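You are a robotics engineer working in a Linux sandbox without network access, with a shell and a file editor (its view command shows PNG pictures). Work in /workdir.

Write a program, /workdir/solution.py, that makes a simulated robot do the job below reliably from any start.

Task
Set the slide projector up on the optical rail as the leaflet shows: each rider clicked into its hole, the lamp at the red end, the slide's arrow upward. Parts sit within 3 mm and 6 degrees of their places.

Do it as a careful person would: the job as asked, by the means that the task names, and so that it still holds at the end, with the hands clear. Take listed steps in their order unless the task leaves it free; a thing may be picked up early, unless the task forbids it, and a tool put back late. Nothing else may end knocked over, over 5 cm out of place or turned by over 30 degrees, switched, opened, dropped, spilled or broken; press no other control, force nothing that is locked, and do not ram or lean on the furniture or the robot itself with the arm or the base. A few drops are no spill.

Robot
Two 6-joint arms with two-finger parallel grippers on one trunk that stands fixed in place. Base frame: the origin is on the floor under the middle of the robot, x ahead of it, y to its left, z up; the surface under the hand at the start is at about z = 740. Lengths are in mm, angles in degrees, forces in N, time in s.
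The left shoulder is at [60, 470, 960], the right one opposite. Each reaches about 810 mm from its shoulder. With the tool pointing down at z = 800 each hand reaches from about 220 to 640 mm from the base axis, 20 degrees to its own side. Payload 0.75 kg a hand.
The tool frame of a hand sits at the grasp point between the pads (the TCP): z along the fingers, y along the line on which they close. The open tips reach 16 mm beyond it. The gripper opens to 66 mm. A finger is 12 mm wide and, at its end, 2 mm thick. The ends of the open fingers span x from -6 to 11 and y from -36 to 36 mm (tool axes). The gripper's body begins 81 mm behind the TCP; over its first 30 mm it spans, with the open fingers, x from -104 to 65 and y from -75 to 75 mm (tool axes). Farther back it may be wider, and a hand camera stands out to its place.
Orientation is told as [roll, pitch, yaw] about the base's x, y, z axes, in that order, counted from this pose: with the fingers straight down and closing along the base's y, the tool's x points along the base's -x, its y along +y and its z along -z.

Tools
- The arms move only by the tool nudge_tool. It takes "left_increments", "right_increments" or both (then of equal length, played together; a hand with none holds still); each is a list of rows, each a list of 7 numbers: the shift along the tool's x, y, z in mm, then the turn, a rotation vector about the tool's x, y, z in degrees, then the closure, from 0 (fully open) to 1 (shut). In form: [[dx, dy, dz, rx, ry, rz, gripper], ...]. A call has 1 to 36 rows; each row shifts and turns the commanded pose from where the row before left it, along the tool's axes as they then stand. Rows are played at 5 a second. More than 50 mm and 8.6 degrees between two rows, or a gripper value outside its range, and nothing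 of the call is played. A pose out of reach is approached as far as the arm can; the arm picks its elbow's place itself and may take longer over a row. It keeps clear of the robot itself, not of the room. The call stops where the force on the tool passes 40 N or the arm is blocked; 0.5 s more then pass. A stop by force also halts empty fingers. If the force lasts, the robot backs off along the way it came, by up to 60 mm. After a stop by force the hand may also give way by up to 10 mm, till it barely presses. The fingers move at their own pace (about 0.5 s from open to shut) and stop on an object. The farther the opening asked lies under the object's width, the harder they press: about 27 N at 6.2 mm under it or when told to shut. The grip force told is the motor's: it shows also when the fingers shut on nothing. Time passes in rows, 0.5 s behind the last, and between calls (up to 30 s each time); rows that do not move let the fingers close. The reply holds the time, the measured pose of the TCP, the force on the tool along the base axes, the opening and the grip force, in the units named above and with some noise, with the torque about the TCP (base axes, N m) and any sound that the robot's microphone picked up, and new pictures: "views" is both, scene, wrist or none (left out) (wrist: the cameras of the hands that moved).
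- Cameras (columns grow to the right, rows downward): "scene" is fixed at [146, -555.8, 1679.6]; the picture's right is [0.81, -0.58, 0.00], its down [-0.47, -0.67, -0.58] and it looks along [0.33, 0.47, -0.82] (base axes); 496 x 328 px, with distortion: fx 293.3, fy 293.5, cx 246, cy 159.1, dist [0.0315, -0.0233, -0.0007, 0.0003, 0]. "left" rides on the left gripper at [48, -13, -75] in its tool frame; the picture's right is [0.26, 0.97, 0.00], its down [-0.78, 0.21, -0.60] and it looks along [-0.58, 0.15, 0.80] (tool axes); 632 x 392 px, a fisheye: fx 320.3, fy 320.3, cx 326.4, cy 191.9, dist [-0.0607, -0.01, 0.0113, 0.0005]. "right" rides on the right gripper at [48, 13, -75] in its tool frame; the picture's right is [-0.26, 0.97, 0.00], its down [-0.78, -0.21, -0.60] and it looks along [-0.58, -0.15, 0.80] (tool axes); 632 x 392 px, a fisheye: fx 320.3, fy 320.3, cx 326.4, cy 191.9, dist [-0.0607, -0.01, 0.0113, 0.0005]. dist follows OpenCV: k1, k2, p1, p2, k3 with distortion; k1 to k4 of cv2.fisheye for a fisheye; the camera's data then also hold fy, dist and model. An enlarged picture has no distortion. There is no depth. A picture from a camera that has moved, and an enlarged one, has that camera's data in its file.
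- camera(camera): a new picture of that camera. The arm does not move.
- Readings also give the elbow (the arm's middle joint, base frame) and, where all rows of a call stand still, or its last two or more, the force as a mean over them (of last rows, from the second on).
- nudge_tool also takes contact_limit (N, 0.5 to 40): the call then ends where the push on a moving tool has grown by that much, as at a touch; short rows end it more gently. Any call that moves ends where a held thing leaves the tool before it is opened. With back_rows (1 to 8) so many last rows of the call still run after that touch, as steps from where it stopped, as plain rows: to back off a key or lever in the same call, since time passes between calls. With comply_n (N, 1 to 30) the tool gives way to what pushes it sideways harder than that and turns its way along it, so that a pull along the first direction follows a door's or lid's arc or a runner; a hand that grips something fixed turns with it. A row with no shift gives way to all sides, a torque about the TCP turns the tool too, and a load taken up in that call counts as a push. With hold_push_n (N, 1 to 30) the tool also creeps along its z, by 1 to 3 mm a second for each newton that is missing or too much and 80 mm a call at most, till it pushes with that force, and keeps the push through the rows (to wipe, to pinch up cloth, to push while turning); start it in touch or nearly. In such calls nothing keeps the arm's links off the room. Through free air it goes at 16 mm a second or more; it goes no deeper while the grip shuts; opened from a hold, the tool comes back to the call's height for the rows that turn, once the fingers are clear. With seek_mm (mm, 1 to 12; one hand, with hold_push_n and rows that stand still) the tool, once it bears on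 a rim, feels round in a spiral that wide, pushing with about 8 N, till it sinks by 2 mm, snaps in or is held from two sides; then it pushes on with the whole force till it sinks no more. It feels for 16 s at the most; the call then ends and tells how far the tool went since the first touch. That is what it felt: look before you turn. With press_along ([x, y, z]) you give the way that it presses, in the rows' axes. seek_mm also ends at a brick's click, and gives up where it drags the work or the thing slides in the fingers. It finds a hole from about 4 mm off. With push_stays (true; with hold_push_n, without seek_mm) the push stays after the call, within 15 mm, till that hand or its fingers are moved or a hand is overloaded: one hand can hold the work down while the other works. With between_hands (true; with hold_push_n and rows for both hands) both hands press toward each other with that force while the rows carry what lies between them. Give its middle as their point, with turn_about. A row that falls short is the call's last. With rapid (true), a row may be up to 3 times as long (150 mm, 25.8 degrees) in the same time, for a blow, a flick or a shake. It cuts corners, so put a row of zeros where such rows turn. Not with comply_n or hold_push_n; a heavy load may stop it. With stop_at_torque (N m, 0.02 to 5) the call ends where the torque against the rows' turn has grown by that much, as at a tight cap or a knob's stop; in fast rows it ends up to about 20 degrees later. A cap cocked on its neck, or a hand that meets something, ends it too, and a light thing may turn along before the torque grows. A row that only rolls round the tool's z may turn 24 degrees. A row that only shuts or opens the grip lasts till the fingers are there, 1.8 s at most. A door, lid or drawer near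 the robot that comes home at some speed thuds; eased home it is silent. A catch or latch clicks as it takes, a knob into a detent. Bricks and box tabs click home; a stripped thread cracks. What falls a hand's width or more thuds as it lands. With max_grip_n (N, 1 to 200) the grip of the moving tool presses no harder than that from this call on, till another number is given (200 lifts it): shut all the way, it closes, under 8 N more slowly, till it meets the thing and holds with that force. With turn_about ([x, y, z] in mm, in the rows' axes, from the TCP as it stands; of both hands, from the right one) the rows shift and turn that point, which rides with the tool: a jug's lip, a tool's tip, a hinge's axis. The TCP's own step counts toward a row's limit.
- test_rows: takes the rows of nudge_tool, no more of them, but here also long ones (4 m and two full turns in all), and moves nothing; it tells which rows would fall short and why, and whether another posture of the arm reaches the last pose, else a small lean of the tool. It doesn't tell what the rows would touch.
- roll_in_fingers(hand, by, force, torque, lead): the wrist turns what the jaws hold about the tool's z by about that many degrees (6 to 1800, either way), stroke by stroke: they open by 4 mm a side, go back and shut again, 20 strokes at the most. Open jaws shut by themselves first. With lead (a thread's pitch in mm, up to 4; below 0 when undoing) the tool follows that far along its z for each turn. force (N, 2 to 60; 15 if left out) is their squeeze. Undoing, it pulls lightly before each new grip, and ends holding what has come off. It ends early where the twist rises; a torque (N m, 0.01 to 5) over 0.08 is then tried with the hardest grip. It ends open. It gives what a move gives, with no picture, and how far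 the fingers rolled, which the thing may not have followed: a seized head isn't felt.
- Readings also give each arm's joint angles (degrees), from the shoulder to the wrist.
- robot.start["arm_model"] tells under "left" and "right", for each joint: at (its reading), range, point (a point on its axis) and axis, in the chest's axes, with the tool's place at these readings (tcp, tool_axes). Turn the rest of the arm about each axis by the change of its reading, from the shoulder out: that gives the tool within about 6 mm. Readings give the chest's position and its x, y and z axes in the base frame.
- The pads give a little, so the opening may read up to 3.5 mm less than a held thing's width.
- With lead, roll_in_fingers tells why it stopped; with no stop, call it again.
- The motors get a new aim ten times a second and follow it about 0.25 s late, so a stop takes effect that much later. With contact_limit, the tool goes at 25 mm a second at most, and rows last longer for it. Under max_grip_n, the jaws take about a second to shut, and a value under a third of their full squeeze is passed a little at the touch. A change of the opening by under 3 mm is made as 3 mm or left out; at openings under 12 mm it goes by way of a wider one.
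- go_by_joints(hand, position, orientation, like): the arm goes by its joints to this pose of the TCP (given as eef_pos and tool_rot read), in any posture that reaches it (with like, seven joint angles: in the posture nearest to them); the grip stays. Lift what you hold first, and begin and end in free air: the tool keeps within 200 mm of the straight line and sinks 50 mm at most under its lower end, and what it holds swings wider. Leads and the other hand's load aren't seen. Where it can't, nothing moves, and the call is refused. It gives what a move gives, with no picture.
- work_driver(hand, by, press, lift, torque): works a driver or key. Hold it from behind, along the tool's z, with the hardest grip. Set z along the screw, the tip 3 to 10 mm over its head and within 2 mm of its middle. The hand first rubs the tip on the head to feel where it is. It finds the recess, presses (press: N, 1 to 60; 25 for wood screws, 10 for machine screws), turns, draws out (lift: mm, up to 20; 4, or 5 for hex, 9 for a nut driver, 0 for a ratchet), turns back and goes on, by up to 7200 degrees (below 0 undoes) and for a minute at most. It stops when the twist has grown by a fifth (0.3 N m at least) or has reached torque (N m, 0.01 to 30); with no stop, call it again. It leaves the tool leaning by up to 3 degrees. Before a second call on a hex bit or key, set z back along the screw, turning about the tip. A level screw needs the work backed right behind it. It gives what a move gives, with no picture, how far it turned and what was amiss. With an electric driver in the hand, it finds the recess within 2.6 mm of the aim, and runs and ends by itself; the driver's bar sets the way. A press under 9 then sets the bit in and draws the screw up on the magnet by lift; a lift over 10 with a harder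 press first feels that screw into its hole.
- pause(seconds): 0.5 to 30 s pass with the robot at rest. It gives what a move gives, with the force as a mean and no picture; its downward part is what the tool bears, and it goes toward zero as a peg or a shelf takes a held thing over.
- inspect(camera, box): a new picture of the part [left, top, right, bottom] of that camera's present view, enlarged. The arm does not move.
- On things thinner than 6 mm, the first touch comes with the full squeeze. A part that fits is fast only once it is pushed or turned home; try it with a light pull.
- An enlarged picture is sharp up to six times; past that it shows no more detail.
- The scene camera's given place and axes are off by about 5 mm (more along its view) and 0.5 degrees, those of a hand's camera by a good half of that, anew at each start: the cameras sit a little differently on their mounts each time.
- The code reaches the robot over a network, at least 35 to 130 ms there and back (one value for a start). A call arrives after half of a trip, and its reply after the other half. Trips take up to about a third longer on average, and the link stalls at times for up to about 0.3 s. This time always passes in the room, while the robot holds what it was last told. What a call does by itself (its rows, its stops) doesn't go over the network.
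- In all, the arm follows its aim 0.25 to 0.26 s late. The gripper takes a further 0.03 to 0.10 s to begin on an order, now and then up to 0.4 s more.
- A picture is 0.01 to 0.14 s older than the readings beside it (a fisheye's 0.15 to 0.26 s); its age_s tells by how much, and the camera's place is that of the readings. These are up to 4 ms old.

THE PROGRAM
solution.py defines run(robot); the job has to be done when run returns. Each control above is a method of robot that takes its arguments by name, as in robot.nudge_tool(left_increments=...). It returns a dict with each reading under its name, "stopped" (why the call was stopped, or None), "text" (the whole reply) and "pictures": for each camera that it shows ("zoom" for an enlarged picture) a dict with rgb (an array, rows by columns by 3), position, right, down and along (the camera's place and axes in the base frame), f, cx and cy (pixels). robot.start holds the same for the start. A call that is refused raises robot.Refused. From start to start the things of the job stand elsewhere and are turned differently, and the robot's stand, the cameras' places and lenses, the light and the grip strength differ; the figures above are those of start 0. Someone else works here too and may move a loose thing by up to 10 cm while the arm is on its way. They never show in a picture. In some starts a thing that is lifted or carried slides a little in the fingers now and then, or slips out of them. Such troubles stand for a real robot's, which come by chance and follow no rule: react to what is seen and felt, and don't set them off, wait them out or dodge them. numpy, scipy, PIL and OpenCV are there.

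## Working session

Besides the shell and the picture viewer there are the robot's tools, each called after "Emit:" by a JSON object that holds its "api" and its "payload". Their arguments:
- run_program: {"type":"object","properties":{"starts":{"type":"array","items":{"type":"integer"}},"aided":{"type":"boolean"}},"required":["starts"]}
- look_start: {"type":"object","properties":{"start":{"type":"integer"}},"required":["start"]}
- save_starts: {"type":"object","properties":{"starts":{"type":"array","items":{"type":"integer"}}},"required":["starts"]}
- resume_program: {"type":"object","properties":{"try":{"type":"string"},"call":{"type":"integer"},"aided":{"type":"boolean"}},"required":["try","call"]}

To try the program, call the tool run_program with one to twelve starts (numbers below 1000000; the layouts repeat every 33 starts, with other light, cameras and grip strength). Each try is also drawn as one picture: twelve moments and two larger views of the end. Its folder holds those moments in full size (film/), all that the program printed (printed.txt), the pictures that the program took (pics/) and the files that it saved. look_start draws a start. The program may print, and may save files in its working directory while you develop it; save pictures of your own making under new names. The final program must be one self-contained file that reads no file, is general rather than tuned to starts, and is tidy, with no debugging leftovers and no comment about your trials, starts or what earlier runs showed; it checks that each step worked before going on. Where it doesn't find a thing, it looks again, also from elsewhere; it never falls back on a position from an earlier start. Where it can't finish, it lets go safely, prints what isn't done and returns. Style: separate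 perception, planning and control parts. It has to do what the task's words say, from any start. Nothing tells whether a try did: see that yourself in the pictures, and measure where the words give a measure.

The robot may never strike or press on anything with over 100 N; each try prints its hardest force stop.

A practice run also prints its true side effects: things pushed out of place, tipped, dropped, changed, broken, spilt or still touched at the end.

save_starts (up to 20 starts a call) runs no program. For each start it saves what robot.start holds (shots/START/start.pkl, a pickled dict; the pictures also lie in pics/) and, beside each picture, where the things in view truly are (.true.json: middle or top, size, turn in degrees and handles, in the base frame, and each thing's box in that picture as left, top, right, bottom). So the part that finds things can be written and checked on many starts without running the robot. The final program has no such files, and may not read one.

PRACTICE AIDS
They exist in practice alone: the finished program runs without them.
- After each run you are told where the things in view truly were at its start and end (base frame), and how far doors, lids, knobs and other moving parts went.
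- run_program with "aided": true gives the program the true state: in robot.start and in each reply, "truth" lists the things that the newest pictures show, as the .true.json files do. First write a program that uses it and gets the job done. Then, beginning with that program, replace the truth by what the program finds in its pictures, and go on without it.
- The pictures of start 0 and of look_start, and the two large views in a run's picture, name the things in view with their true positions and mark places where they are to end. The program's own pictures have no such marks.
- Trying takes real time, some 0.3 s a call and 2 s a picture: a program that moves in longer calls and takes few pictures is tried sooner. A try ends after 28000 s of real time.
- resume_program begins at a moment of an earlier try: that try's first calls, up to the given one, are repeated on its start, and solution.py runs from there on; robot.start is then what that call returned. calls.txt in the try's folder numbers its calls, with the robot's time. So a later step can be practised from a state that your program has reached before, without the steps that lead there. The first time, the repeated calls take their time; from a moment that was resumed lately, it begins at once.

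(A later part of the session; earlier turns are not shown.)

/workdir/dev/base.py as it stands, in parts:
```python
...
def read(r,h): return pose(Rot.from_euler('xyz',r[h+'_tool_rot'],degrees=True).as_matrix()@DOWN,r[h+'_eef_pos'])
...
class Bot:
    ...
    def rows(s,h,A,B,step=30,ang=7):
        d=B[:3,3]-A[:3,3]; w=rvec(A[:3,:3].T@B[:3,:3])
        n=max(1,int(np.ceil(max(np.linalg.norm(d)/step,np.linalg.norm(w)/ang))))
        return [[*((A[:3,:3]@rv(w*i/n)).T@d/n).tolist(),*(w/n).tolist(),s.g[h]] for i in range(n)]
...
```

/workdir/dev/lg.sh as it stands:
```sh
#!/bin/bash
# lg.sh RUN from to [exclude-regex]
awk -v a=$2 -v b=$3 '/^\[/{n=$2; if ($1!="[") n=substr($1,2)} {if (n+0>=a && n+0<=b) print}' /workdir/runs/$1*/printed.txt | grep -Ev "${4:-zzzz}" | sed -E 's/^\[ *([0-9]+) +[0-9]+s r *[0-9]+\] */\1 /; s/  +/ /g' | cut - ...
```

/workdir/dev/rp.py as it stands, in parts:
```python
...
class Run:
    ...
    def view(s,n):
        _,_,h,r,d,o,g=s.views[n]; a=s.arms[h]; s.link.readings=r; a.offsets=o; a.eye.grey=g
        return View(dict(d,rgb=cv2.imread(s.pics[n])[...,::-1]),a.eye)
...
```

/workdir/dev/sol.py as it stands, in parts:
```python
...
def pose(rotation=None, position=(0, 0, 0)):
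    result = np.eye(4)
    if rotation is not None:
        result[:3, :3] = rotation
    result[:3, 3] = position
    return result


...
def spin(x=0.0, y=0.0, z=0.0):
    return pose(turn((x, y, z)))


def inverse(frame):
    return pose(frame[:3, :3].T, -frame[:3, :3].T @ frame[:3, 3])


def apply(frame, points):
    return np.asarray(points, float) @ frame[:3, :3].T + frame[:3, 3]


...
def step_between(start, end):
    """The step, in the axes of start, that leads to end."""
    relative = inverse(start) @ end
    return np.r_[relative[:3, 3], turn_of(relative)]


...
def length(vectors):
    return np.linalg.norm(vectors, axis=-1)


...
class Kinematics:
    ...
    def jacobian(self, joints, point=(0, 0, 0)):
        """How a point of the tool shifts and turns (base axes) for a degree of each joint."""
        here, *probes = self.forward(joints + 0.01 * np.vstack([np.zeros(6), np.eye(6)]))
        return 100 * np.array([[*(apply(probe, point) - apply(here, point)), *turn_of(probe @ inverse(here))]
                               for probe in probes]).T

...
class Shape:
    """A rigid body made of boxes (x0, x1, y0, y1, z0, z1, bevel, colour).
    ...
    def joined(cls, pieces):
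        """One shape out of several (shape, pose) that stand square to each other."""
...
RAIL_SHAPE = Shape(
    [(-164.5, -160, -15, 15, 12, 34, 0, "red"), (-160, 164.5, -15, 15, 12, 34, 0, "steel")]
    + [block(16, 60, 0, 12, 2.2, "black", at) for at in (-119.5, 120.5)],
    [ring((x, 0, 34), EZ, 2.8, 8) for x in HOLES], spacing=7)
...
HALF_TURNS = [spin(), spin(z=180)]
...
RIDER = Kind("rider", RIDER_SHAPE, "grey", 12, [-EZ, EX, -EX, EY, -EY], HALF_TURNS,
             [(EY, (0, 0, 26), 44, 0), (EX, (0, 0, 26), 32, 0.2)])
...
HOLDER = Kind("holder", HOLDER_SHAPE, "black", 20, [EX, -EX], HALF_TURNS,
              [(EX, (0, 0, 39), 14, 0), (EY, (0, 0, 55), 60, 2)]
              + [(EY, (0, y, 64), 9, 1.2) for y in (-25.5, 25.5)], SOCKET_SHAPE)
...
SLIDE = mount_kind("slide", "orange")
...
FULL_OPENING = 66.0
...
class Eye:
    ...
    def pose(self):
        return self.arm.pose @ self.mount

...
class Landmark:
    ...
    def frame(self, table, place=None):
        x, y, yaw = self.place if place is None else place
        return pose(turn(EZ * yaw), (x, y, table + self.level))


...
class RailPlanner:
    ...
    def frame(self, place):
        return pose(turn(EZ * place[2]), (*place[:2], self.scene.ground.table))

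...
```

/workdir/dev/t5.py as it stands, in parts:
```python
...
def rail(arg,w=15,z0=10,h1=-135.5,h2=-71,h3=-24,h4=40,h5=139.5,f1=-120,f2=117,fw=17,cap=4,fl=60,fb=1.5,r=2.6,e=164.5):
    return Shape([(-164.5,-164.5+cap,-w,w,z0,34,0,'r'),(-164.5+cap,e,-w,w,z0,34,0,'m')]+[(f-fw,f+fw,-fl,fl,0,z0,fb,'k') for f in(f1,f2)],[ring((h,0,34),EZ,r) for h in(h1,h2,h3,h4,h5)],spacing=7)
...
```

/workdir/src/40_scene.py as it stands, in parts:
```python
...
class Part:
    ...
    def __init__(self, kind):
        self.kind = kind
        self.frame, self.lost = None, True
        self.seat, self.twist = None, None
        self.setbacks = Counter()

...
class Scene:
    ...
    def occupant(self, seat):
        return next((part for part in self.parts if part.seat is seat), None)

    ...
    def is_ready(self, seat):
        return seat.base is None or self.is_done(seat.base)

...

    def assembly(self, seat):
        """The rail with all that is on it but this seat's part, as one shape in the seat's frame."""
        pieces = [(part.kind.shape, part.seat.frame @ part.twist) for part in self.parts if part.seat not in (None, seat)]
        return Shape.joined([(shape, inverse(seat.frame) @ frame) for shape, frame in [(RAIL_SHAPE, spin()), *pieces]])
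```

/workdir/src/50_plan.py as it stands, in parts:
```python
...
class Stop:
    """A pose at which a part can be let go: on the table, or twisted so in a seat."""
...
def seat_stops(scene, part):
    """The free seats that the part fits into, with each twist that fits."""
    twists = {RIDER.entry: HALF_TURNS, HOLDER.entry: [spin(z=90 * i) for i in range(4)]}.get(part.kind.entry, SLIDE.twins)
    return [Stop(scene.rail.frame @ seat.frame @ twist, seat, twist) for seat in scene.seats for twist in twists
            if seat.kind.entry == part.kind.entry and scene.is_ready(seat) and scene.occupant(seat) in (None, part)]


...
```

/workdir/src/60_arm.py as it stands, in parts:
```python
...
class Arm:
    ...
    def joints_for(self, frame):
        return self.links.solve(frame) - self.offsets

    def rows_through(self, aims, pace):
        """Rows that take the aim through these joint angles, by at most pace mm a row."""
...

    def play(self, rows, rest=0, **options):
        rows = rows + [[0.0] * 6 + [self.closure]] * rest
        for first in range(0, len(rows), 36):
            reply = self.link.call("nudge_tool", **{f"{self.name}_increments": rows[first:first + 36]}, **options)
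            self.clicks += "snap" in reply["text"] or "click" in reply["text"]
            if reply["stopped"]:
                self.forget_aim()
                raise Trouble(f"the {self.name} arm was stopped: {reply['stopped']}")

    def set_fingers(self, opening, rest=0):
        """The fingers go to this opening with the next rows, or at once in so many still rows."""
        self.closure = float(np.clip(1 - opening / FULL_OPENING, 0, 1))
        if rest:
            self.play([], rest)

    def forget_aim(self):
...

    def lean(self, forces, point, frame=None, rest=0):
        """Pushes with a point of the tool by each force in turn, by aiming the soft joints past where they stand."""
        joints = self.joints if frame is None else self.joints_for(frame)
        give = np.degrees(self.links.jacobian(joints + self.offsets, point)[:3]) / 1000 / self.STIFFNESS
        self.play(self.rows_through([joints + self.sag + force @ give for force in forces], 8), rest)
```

View /workdir/tmp/a.png

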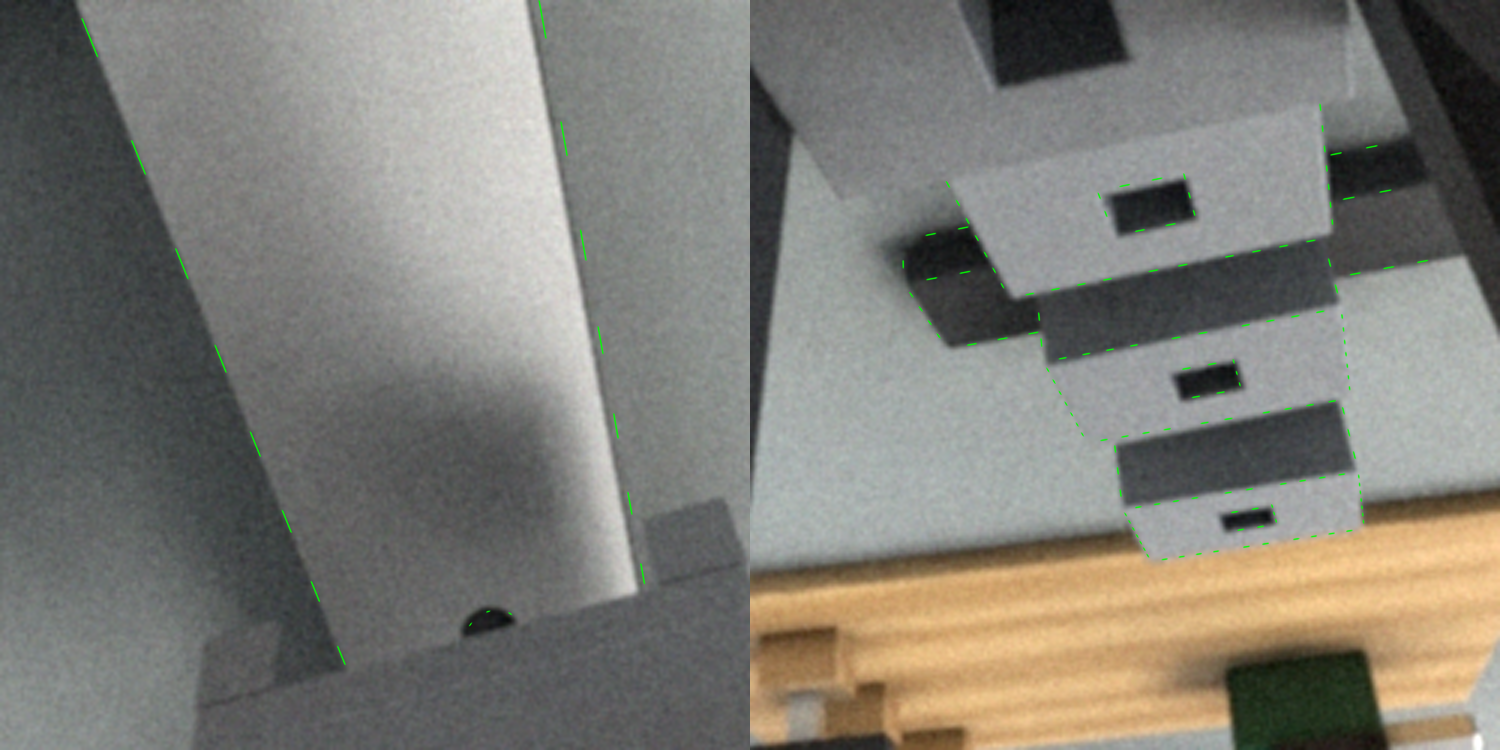

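```bash
cd /workdir/dev
W=200 ./lg.sh 022 499 627 'inch|lean' | head -60; python3 ov.py 022 502,512,521,577,609,619 .75 3
```

```text
499 match #499 assembly sup 0.72 n 103 [ 6.9 -2.4 -3.1 -0.6 0.8 -0.4]
499 match #499 rider sup 0.73 n 75 col 0.75 [-0.7 -0.6 -0.8 -1.5 2.5 1. ]
499 SEATED rider at station 4
502 match #502 lamp sup 0.82 n 182 col 0.45 [ 0.6 -0.3 -1.5 -0.1 -0.1 0.4]
508 gripped 49.3 pad [ 3.1 0.1 82.6]
512 match #512 lamp sup 0.83 n 159 col 0.48 [ 0.5 0.1 -0.2 -0.2 0.3 -0.2]
514 match #514 lamp sup 0.69 n 163 col 0.64 [-5.9 0.1 0.2 0.1 3.8 -0.3]
521 match #521 lamp sup 0.75 n 141 col 0.61 [ 3.4 -0.5 -0.4 0.3 -4.4 -0.5]
527 gripped 49.3 pad [-4.3 0.5 74.5]
531 match #531 lamp sup 0.91 n 84 col 0.73 [ 0.2 0.2 0.5 -0.4 -0.1 -0.2]
533 match #533 lamp sup 0.87 n 79 col 0.72 [-0.6 -0.5 -0.1 -0.2 0.4 0.1]
533 match #533 assembly sup 0.72 n 213 [-0.6 0.1 1.5 0.7 -1.4 0.1]
535 match #535 lamp sup 0.87 n 83 col 0.75 [ 0.4 0.5 0.1 0.3 -0.3 -0.1]
535 match #535 assembly sup 0.73 n 216 [-0.1 0.3 0.3 0.3 0.1 0.2]
540 offer MISS [ 2.9 -4.6 18.1] F [ 1.8 -2.4 0.1]
544 match #544 lamp sup 0.89 n 84 col 0.73 [-0. 0.1 -0. 0.1 0. -0. ]
544 match #544 assembly sup 0.72 n 211 [ 0.3 -0. -0.2 0.1 0.1 -0.1]
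554 offer MISS [ 0. 0.1 17.2] F [ 4. -6.1 -0.4]
558 match #558 lamp sup 0.89 n 83 col 0.73 [-0. -0. -0. -0.1 -0. 0. ]
558 match #558 assembly sup 0.73 n 213 [-0.1 -0. -0.1 0.1 -0.1 0.1]
562 offer MISS [ 1.2 -1.5 18. ] F [ 3.1 -6.5 11. ]
566 match #566 lamp sup 0.88 n 84 col 0.73 [ 0. 0. 0. 0. -0. 0.]
566 match #566 assembly sup 0.72 n 205 [ 0.1 0.2 -0.4 0. -0.1 -0. ]
570 offer IN [-0.8 2.4 9.5] F [ 7. -12.1 0.6]
574 home [ 0.5 -1.5 -1.3] F [-3.7 8. 0.7]
577 match #577 assembly sup 0.80 n 126 [ 0.3 -0.1 0.3 0.1 -0.3 0.4]
577 match #577 lamp sup 0.68 n 139 col 0.62 [ 0.6 1.2 -1.9 -1.1 -2.4 -1.2]
Trying again: the lamp at station 1 is not home.
581 match #581 lamp sup 0.75 n 187 col 0.66 [-0.8 -1. 0.1 0.2 0.2 -0. ]
587 gripped 49.3 pad [-6.9 -2. 59.5]
591 match #591 lamp sup 0.70 n 172 col 0.56 [-0.3 -1.5 1. 0.8 1.1 -0.3]
593 match #593 lamp sup 0.77 n 163 col 0.51 [ 0.2 0.2 -0. 0.1 -0.1 -0.1]
593 match #593 assembly sup 0.70 n 15 [-2.3 -1.5 -0.6 0.5 -0.8 0.9]
595 match #595 lamp sup 0.73 n 172 col 0.53 [-0.1 -0.1 0. -0.1 0.1 0.1]
595 match #595 assembly sup 0.76 n 70 [ 1.1 0.5 0.3 -0.3 -1.3 -1.6]
600 offer IN [-0.1 1.3 12.8] F [ 1.5 -0.6 1.3]
604 home [ 0.4 0.7 -0.5] F [ 0.4 -0.7 6.8]
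607 match #607 assembly sup 0.82 n 54 [-0.1 0.2 0.5 -0.4 0.1 -0. ]
607 match #607 lamp sup 0.75 n 182 col 0.65 [ 0.1 0.1 -0.3 0.6 -1.6 0.4]
607 SEATED lamp at station 1
609 match #609 holder sup 0.30 n 131 col 0.08 [-12.2 13.5 -9. -3.1 -0.5 2.7]
Trying again: the holder is not where it was.
617 recognise #617 holder 0.38 [532. 339. 783.6] tilt 74
619 recognise #619 holder 0.79 [495.2 280.1 786.5] tilt 7
621 match #621 holder sup 0.88 n 115 col 0.87 [-21.3 1.7 0.5 -0.2 0.1 3. ]
627 gripped 8.1 pad [ 0.2 -25.3 62.8]
```

View /workdir/tmp/a.png

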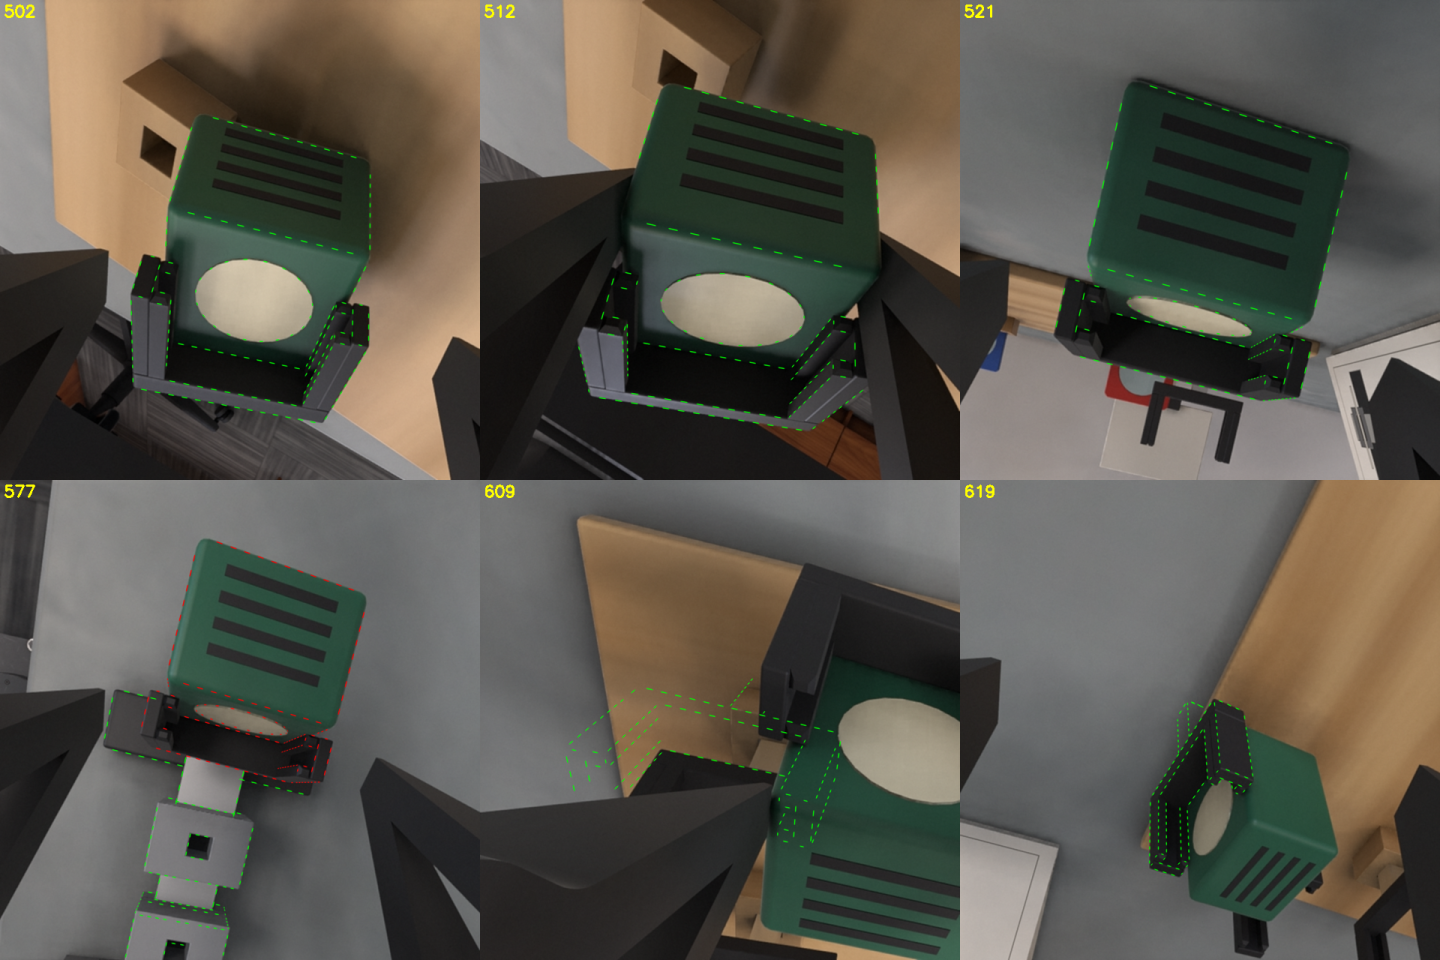

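```bash
cd /workdir/dev && grep "plan" ../runs/022_start5/printed.txt | grep -v "plan rider" | sed -E 's/^\[ *([0-9]+) +[0-9]+s r *[0-9]+\] */\1 /; s/  +/ /g' | head -14; ./lg.sh 022 502 541 'plan|match' 
```

```text
69 railplan [420.8 12. -90. ] berth [348. -16. 270.] to [348. -16.] -90 right pinch 2 slant 15 q [ 50 56 55 11 57 -45] right pinch 2 slant 15 q [ 54 43 82 13 43 -44] [array([ 286.7, -124.2, 759.9])]
89 railplan [420.8 12. -90. ] berth [348. -16. 270.] to [348. -16.] -90 right pinch 2 slant 15 q [ 50 56 55 11 57 -45] right pinch 2 slant 15 q [ 54 43 82 13 43 -44] []
104 railplan [355.9 -21.1 -90.3] berth None
499 plan lamp [343.8 426.2 781. ] 7.0 left pinch 2 slant 31 q [ 16 32 104 -14 73 -151] -> [528. -42. 765.1] HALT left pinch 2 slant 22 q [ 37 63 42 20 63 -61]
512 plan lamp [343.6 426.2 807.3] held 6.2 left pinch 2 slant 33 q [ 16 30 103 -13 78 -152] -> [528. -42. 765.1] HALT left pinch 2 slant 23 q [ 37 62 44 21 60 -62]
519 plan lamp [523.1 2.3 766.6] 2.8 left pinch 1 slant 56 q [ 30 60 65 72 49 -109] -> lamp at station 1 left pinch 1 slant -30 q [ 60 51 52 -16 103 -32]
531 plan lamp [524.1 2.6 793.7] held 0.9 left pinch 1 slant 58 q [ 29 58 65 73 52 -107] -> lamp at station 1 left pinch 1 slant -31 q [ 59 52 51 -16 104 -31]
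579 plan lamp [351. 90.3 824.7] 0.0 left pinch 0 slant 11 q [ 55 36 77 -7 75 145] -> lamp at station 1 left pinch 0 slant 15 q [ 56 40 71 -9 82 147]
591 plan lamp [348.4 92.5 849.8] held 0.0 left pinch 0 slant 12 q [ 55 35 75 -7 80 144] -> lamp at station 1 left pinch 0 slant 15 q [ 55 40 71 -7 82 146]
607 plan holder [527.6 310.1 783.7] 1.3 left pinch 2 slant 8 q [ 23 34 87 -9 61 111] -> holder at station 2 left pinch 2 slant 7 q [ 61 43 63 -4 80 150]
607 plan holder [535.3 385. 783.5] 1.3 left pinch 2 slant 8 q [ 13 32 92 -9 58 102] -> holder at station 2 left pinch 2 slant 7 q [ 61 43 63 -4 80 150]
619 plan holder [495.2 280.1 786.5] 1.3 left pinch 2 slant 14 q [ 17 37 83 16 60 -90] -> holder at station 2 left pinch 2 slant 7 q [ 53 41 67 5 66 -40]
619 plan holder [535.3 385. 783.5] 1.3 left pinch 2 slant 8 q [ 13 32 92 -9 58 102] -> holder at station 2 left pinch 2 slant 7 q [ 61 43 63 -4 80 150]
631 plan holder [542.4 406.3 809.8] held 0.0 left pinch 2 slant 7 q [ 11 31 88 -8 64 101] -> holder at station 2 left pinch 2 slant 7 q [ 61 43 64 -4 79 150]
504 inch z806.1 [ 1.3 -0.5 1.4] F [ 1.8 -0.4 2.1]
505 inch z795.1 [-0.6 -1.3 0.1] F [2. 0.2 1.9]
506 inch z787.5 [-0.3 0. -0.3] F [ 0.6 -0.9 1.7]
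507 inch z783.2 [-0.4 -0.1 0. ] F [-4.9 1.1 1.2]
508 gripped 49.3 pad [ 3.1 0.1 82.6]
509 inch z789.3 [ 5.5 -1. -2.1] F [-3.9 1.6 -1.3]
510 inch z797.9 [-2.7 1.3 -1.8] F [ 5.5 -0.9 -4.9]
511 inch z806.6 [0.9 0.2 0.2] F [-0.2 1.2 -4.7]
515 inch z772.6 [ 0.5 -0.3 0.6] F [ 2. -1.4 0.9]
516 inch z765.6 [ 0.3 -0. -2.4] F [ 0.8 -0.7 1. ]
517 inch z760.6 [ 1. -0.4 1.5] F [-2.4 2.4 1.8]
523 inch z774.9 [ 0. -1.3 1.3] F [-5.7 3.8 3.2]
524 inch z768.4 [-0.9 -0.3 -0.4] F [-6.2 3.4 2.8]
525 inch z763.9 [0.4 0.7 0.8] F [-7.2 3.5 3.3]
526 inch z761.4 [ 0.5 -0.5 -0.3] F [-6.3 4.1 3.2]
527 gripped 49.3 pad [-4.3 0.5 74.5]
528 inch z774.3 [-1.3 1.2 -8.9] F [ 7.9 -5.3 -5.3]
529 inch z782.9 [-2. 1.4 -5. ] F [ 4.5 -3.6 -5.8]
530 inch z791.6 [ 0.6 0.9 -0.1] F [ 4.8 -2.4 -5.6]
536 inch z805.8 [-0.6 -0.5 -0.5] F [ 5.3 -10.5 -1.1]
537 inch z804.4 [ 0.3 1. -1.2] F [ 5.8 -10.4 -1.6]
538 inch z803.3 [ 0.5 0.4 -0.4] F [ 0.6 0.3 -1.2]
539 inch z799.4 [ 0.4 -1. 3.1] F [-3.7 6.4 -1.2]
540 inch z794.9 [ 2.9 -4.6 4.1] F [ 1.8 -2.4 0.1]
540 offer MISS [ 2.9 -4.6 18.1] F [ 1.8 -2.4 0.1]
541 inch z811.0 [ 0.2 -2.2 -0.4] F [-4.9 9.2 -1.4]
```

```bash
cd /workdir/dev && python3 ov.py 022 -595,607,-617,-621,-673,-747 .75 3; sed -n '603,611p' ../runs/022_start5/calls.txt; cat > t22.py <<'E'
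from rp import *
R=Run('022')
for n in (595,607,609,617,619):
    v=R.view(n); a=v.eye.arm; print(n,a.name,a.pose[:3,3],a.opening,a.joints)
E
python3 t22.py
```

```text
603 947.5 s nudge_tool
604 948.3 s nudge_tool
605 949.3 s nudge_tool
606 951.0 s nudge_tool
607 951.1 s inspect
608 955.8 s nudge_tool
609 955.9 s inspect
610 957.3 s nudge_tool
611 958.9 s nudge_tool
595 left [346.01 100.38 877.34] 49.3 [ 56.57  36.71  71.24  -7.2   81.12 148.54]
607 left [349.82  83.43 886.86] 66.1 [ 57.43  38.72  65.58  -7.39  83.8  149.17]
609 left [495.84 302.08 866.48] 49.1 [ 25.16  30.58  83.28  -7.2   65.25 112.56]
617 left [472.24 294.65 938.95] 65.2 [26.86 15.8  92.47 -6.47 60.64 44.92]
619 left [387.95 256.93 943.18] 65.2 [ 37.42   5.64 105.89  -7.14  57.66  47.22]
```

View /workdir/tmp/a.png

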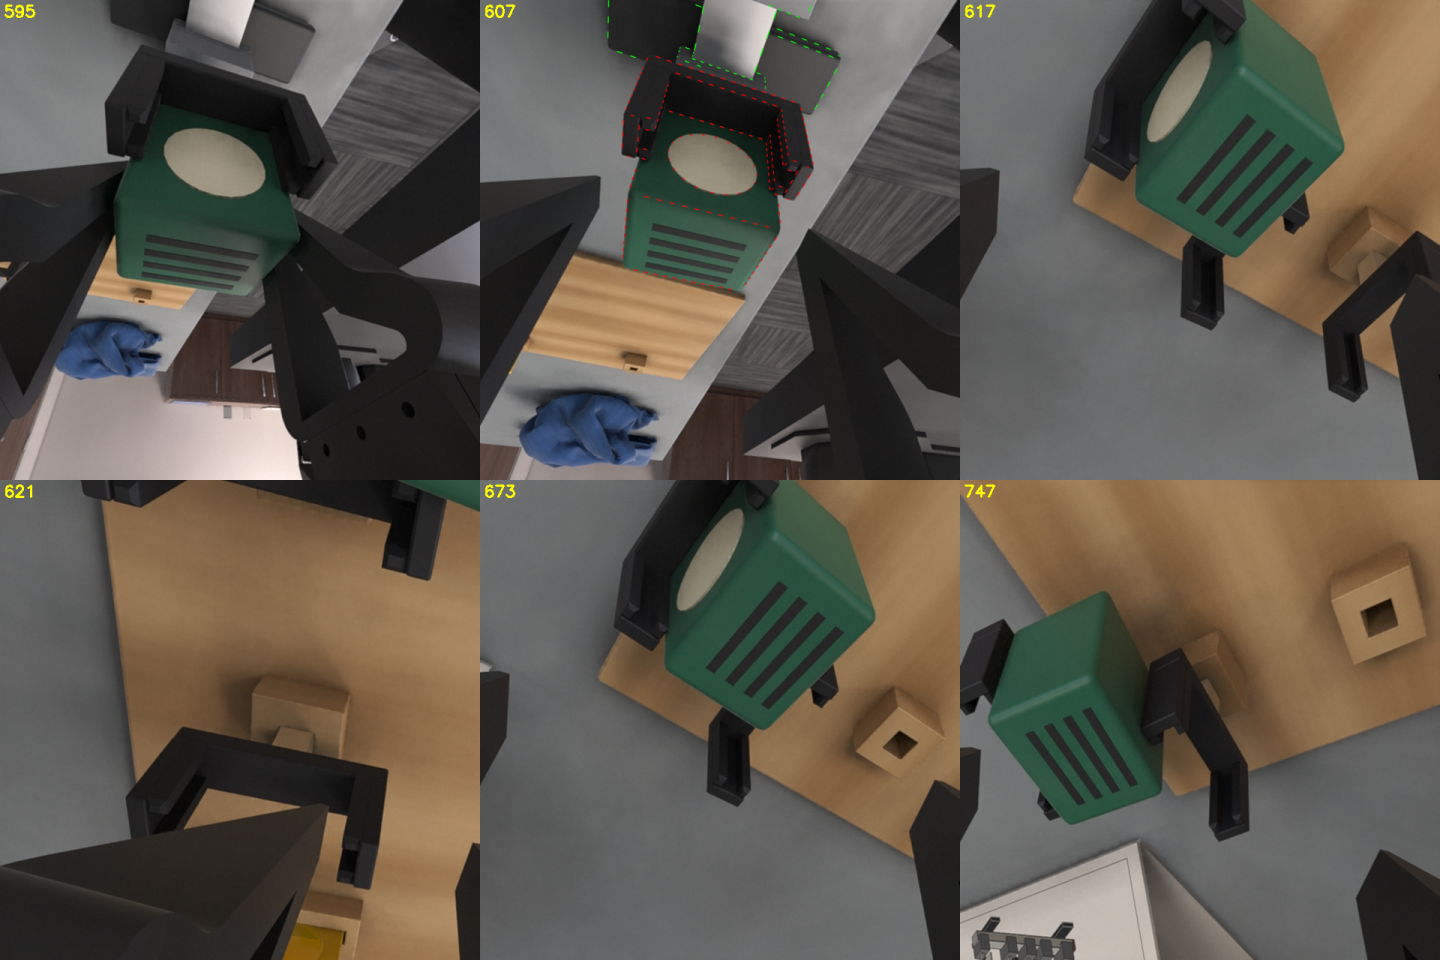

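```bash
cd /workdir/dev && cat > t22.py <<'E'
from rp import *
R=Run('022')
for n in [k for k in R.views if 374<=k<=392]:
    v=R.view(n); a=v.eye.arm; print(n,a.name,a.pose[:3,3],a.opening,a.joints, R.arms['right'].pose[:3,3], R.arms['left'].pose[:3,3])
E
python3 t22.py; sed -n '380,390p' ../runs/022_start5/calls.txt | tr '\n' ';'; python3 ov.py 022 -382,-390,-445,-459 .6 4
```

```text
374 right [ 242.26 -184.17  928.37] 66.1 [ 66.01  -6.27 126.19 -22.66  48.2   59.71] [ 242.26 -184.17  928.37] [ 346.4  403.2 1084.3]
376 right [ 352.85 -195.66  909.66] 66.1 [ 43.12  13.54 101.85  -2.62  64.96 -80.86] [ 352.85 -195.66  909.66] [ 346.4  403.2 1084.3]
378 right [ 609.71 -228.48  938.15] 66.1 [ 19.6   41.95  51.53  10.48  71.71 -38.09] [ 609.71 -228.48  938.15] [ 346.4  403.2 1084.3]
380 right [ 560.36 -130.08  919.5 ] 66.1 [ 40.24  38.81  63.32 -25.08  57.99  52.35] [ 560.36 -130.08  919.5 ] [ 346.4  403.2 1084.3]
382 right [ 625.42 -246.08  897.36] 66.1 [ 18.86  58.87  25.51   5.67  90.39 -50.12] [ 625.42 -246.08  897.36] [ 346.4  403.2 1084.3]
385 right [ 245.68  -61.22 1018.92] 66.1 [65.92 18.95 72.24 -3.46 91.04 58.68] [ 245.68  -61.22 1018.92] [ 346.5  403.2 1084.3]
387 right [ 348.21 -175.63 1022.67] 66.1 [ 46.23  11.03  83.    -3.94  87.8  -50.3 ] [ 348.21 -175.63 1022.67] [ 346.5  403.2 1084.3]
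390 left [227.58 100.32 925.71] 65.5 [ 70.36   9.07 105.03  -8.37  54.42  47.88] [ 337.38 -411.32 1087.02] [227.58 100.32 925.71]
392 left [308.89 179.4  916.48] 65.5 [ 43.79   2.54 117.55  18.48  42.76 -51.44] [ 337.38 -411.32 1087.02] [308.89 179.4  916.48]
380 624.0 s inspect;381 629.3 s nudge_tool;382 629.4 s inspect;383 635.1 s nudge_tool;384 642.4 s nudge_tool;385 642.6 s camera;386 647.4 s nudge_tool;387 647.5 s camera;388 651.4 s nudge_tool;389 656.9 s nudge_tool;390 657.0 s inspect;
```

View /workdir/tmp/a.png

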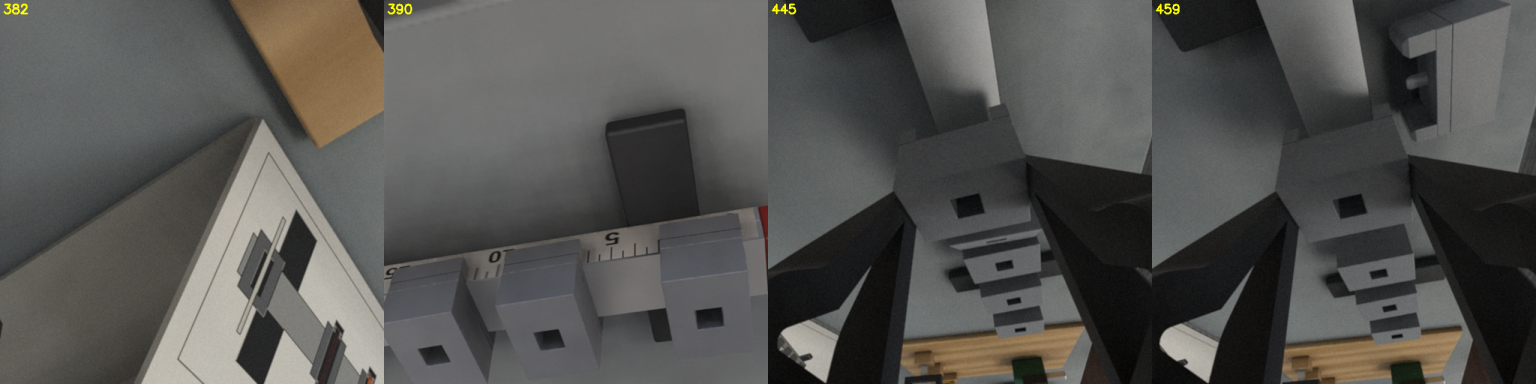

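```bash
cd /workdir && python3 - <<'E'
import re
def sub(path, old, new, count=1):
    s=open(path).read(); assert s.count(old)>=1,(path,old); open(path,'w').write(s.replace(old,new,count))
# arm
sub('src/60_arm.py','''    def set_fingers(self, opening, rest=0):
        """The fingers go to this opening with the next rows, or at once in so many still rows."""
        self.closure = float(np.clip(1 - opening / FULL_OPENING, 0, 1))
        if rest:
            self.play([], rest)
''','''    def set_fingers(self, opening):
        closure = float(np.clip(1 - opening / FULL_OPENING, 0, 1))
        if closure != self.closure:
            self.closure = closure
            self.play([], rest=2)
''')
sub('src/60_arm.py','''    def play(self, rows, rest=0, **options):''','''    def play(self, rows, rest=0):''')
sub('src/60_arm.py','''rows[first:first + 36]}, **options)''','''rows[first:first + 36]})''')
sub('src/60_arm.py','''    def lean(self, forces, point, frame=None, rest=0):
        """Pushes with a point of the tool by each force in turn, by aiming the soft joints past where they stand."""
        joints = self.joints if frame is None else self.joints_for(frame)
        give = np.degrees(self.links.jacobian(joints + self.offsets, point)[:3]) / 1000 / self.STIFFNESS
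        self.play(self.rows_through([joints + self.sag + force @ give for force in forces], 8), rest)
''','''    def lean(self, force, point):
        """Pushes straight down with a point of the tool, by aiming the soft joints past where they stand."""
        joints = self.joints
        give = -force * np.radians(self.links.jacobian(joints + self.offsets, point)[2]) * 3.283 / self.STIFFNESS
        self.sag = self.USUAL_SAG.copy()
        self.play(self.rows_through([joints + self.sag + share * give for share in (0.8, 1)], 8))
''')
sub('src/60_arm.py','''-force * np.radians(self.links.jacobian(joints + self.offsets, point)[2]) * 3.283 / self.STIFFNESS''','''-force * np.degrees(self.links.jacobian(joints + self.offsets, point)[2]) / 1000 / self.STIFFNESS''')
# scene
sub('src/40_scene.py','''    def assembly(self, seat):
        """The rail with all that is on it but this seat's part, as one shape in the seat's frame."""
        pieces = [(part.kind.shape, part.seat.frame @ part.twist) for part in self.parts if part.seat not in (None, seat)]
        return Shape.joined([(shape, inverse(seat.frame) @ frame) for shape, frame in [(RAIL_SHAPE, spin()), *pieces]])
''','''    def host(self, seat):
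        return self.rail if seat.base is None else self.occupant(seat.base)

    def assembly(self, origin, parts=None):
        """The rail with all that is on it, or only some of these, as one shape counted from a pose on the rail."""
        parts = parts or [self.rail, *(part for part in self.parts if part.seat)]
        return Shape.joined([(part.kind.shape, inverse(self.rail.frame @ origin) @ part.frame) for part in parts])

    def openings(self, part):
        """The free seats that the part fits into, with each twist that fits."""
        quarters = [spin(z=angle) for angle in (0, 90, 180, 270)]
        twists = {RIDER.entry: HALF_TURNS, HOLDER.entry: quarters, SLIDE.entry: SLIDE.twins}[part.kind.entry]
        return [(seat, twist) for seat in self.seats for twist in twists
                if seat.kind.entry == part.kind.entry and self.is_ready(seat) and self.occupant(seat) in (None, part)]

    def put(self, part, frame):
        """Notes where a part was seen, and whether that is in a seat."""
        part.frame, part.lost, part.seat = frame, False, None
        for seat, twist in self.openings(part):
            home = self.rail.frame @ seat.frame @ twist
            miss = part.middle - apply(home, part.kind.shape.middle)
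            if length(miss[:2]) < 5 and abs(miss[2]) < 7 and length(step_between(home, frame)[3:]) < 6:
                part.frame, part.seat, part.twist = home, seat, twist

    def lose(self, part):
        """Notes that a part, with all that it carried, is not where it was."""
        for other in self.parts:
            if part.seat and other.seat and other.seat.base is part.seat:
                self.lose(other)
        part.lost, part.seat, part.sought, part.fast = True, None, False, False
''')
sub('src/40_scene.py','''        self.frame, self.lost = None, True
        self.seat, self.twist = None, None
''','''        self.frame, self.lost, self.sought = None, True, False
        self.seat, self.twist, self.fast = None, None, False
''')
sub('src/50_plan.py','''    """The free seats that the part fits into, with each twist that fits."""
    twists = {RIDER.entry: HALF_TURNS, HOLDER.entry: [spin(z=90 * i) for i in range(4)]}.get(part.kind.entry, SLIDE.twins)
    return [Stop(scene.rail.frame @ seat.frame @ twist, seat, twist) for seat in scene.seats for twist in twists
            if seat.kind.entry == part.kind.entry and scene.is_ready(seat) and scene.occupant(seat) in (None, part)]
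''','''    return [Stop(scene.rail.frame @ seat.frame @ twist, seat, twist) for seat, twist in scene.openings(part)]
''')
E
cat > dev/ed.py <<'E'
def sub(path, old, new, count=1):
    path='/workdir/'+path; s=open(path).read(); assert s.count(old)>=1,(path,old); open(path,'w').write(s.replace(old,new,count))
def between(path, a, b, new):
    """replace from the start of a up to (not incl.) the start of b (None = end of file)"""
    path='/workdir/'+path; s=open(path).read(); i=s.index(a); j=len(s) if b is None else s.index(b,i+1); open(path,'w').write(s[:i]+new+s[j:])
E
```

```text
(no output)
```

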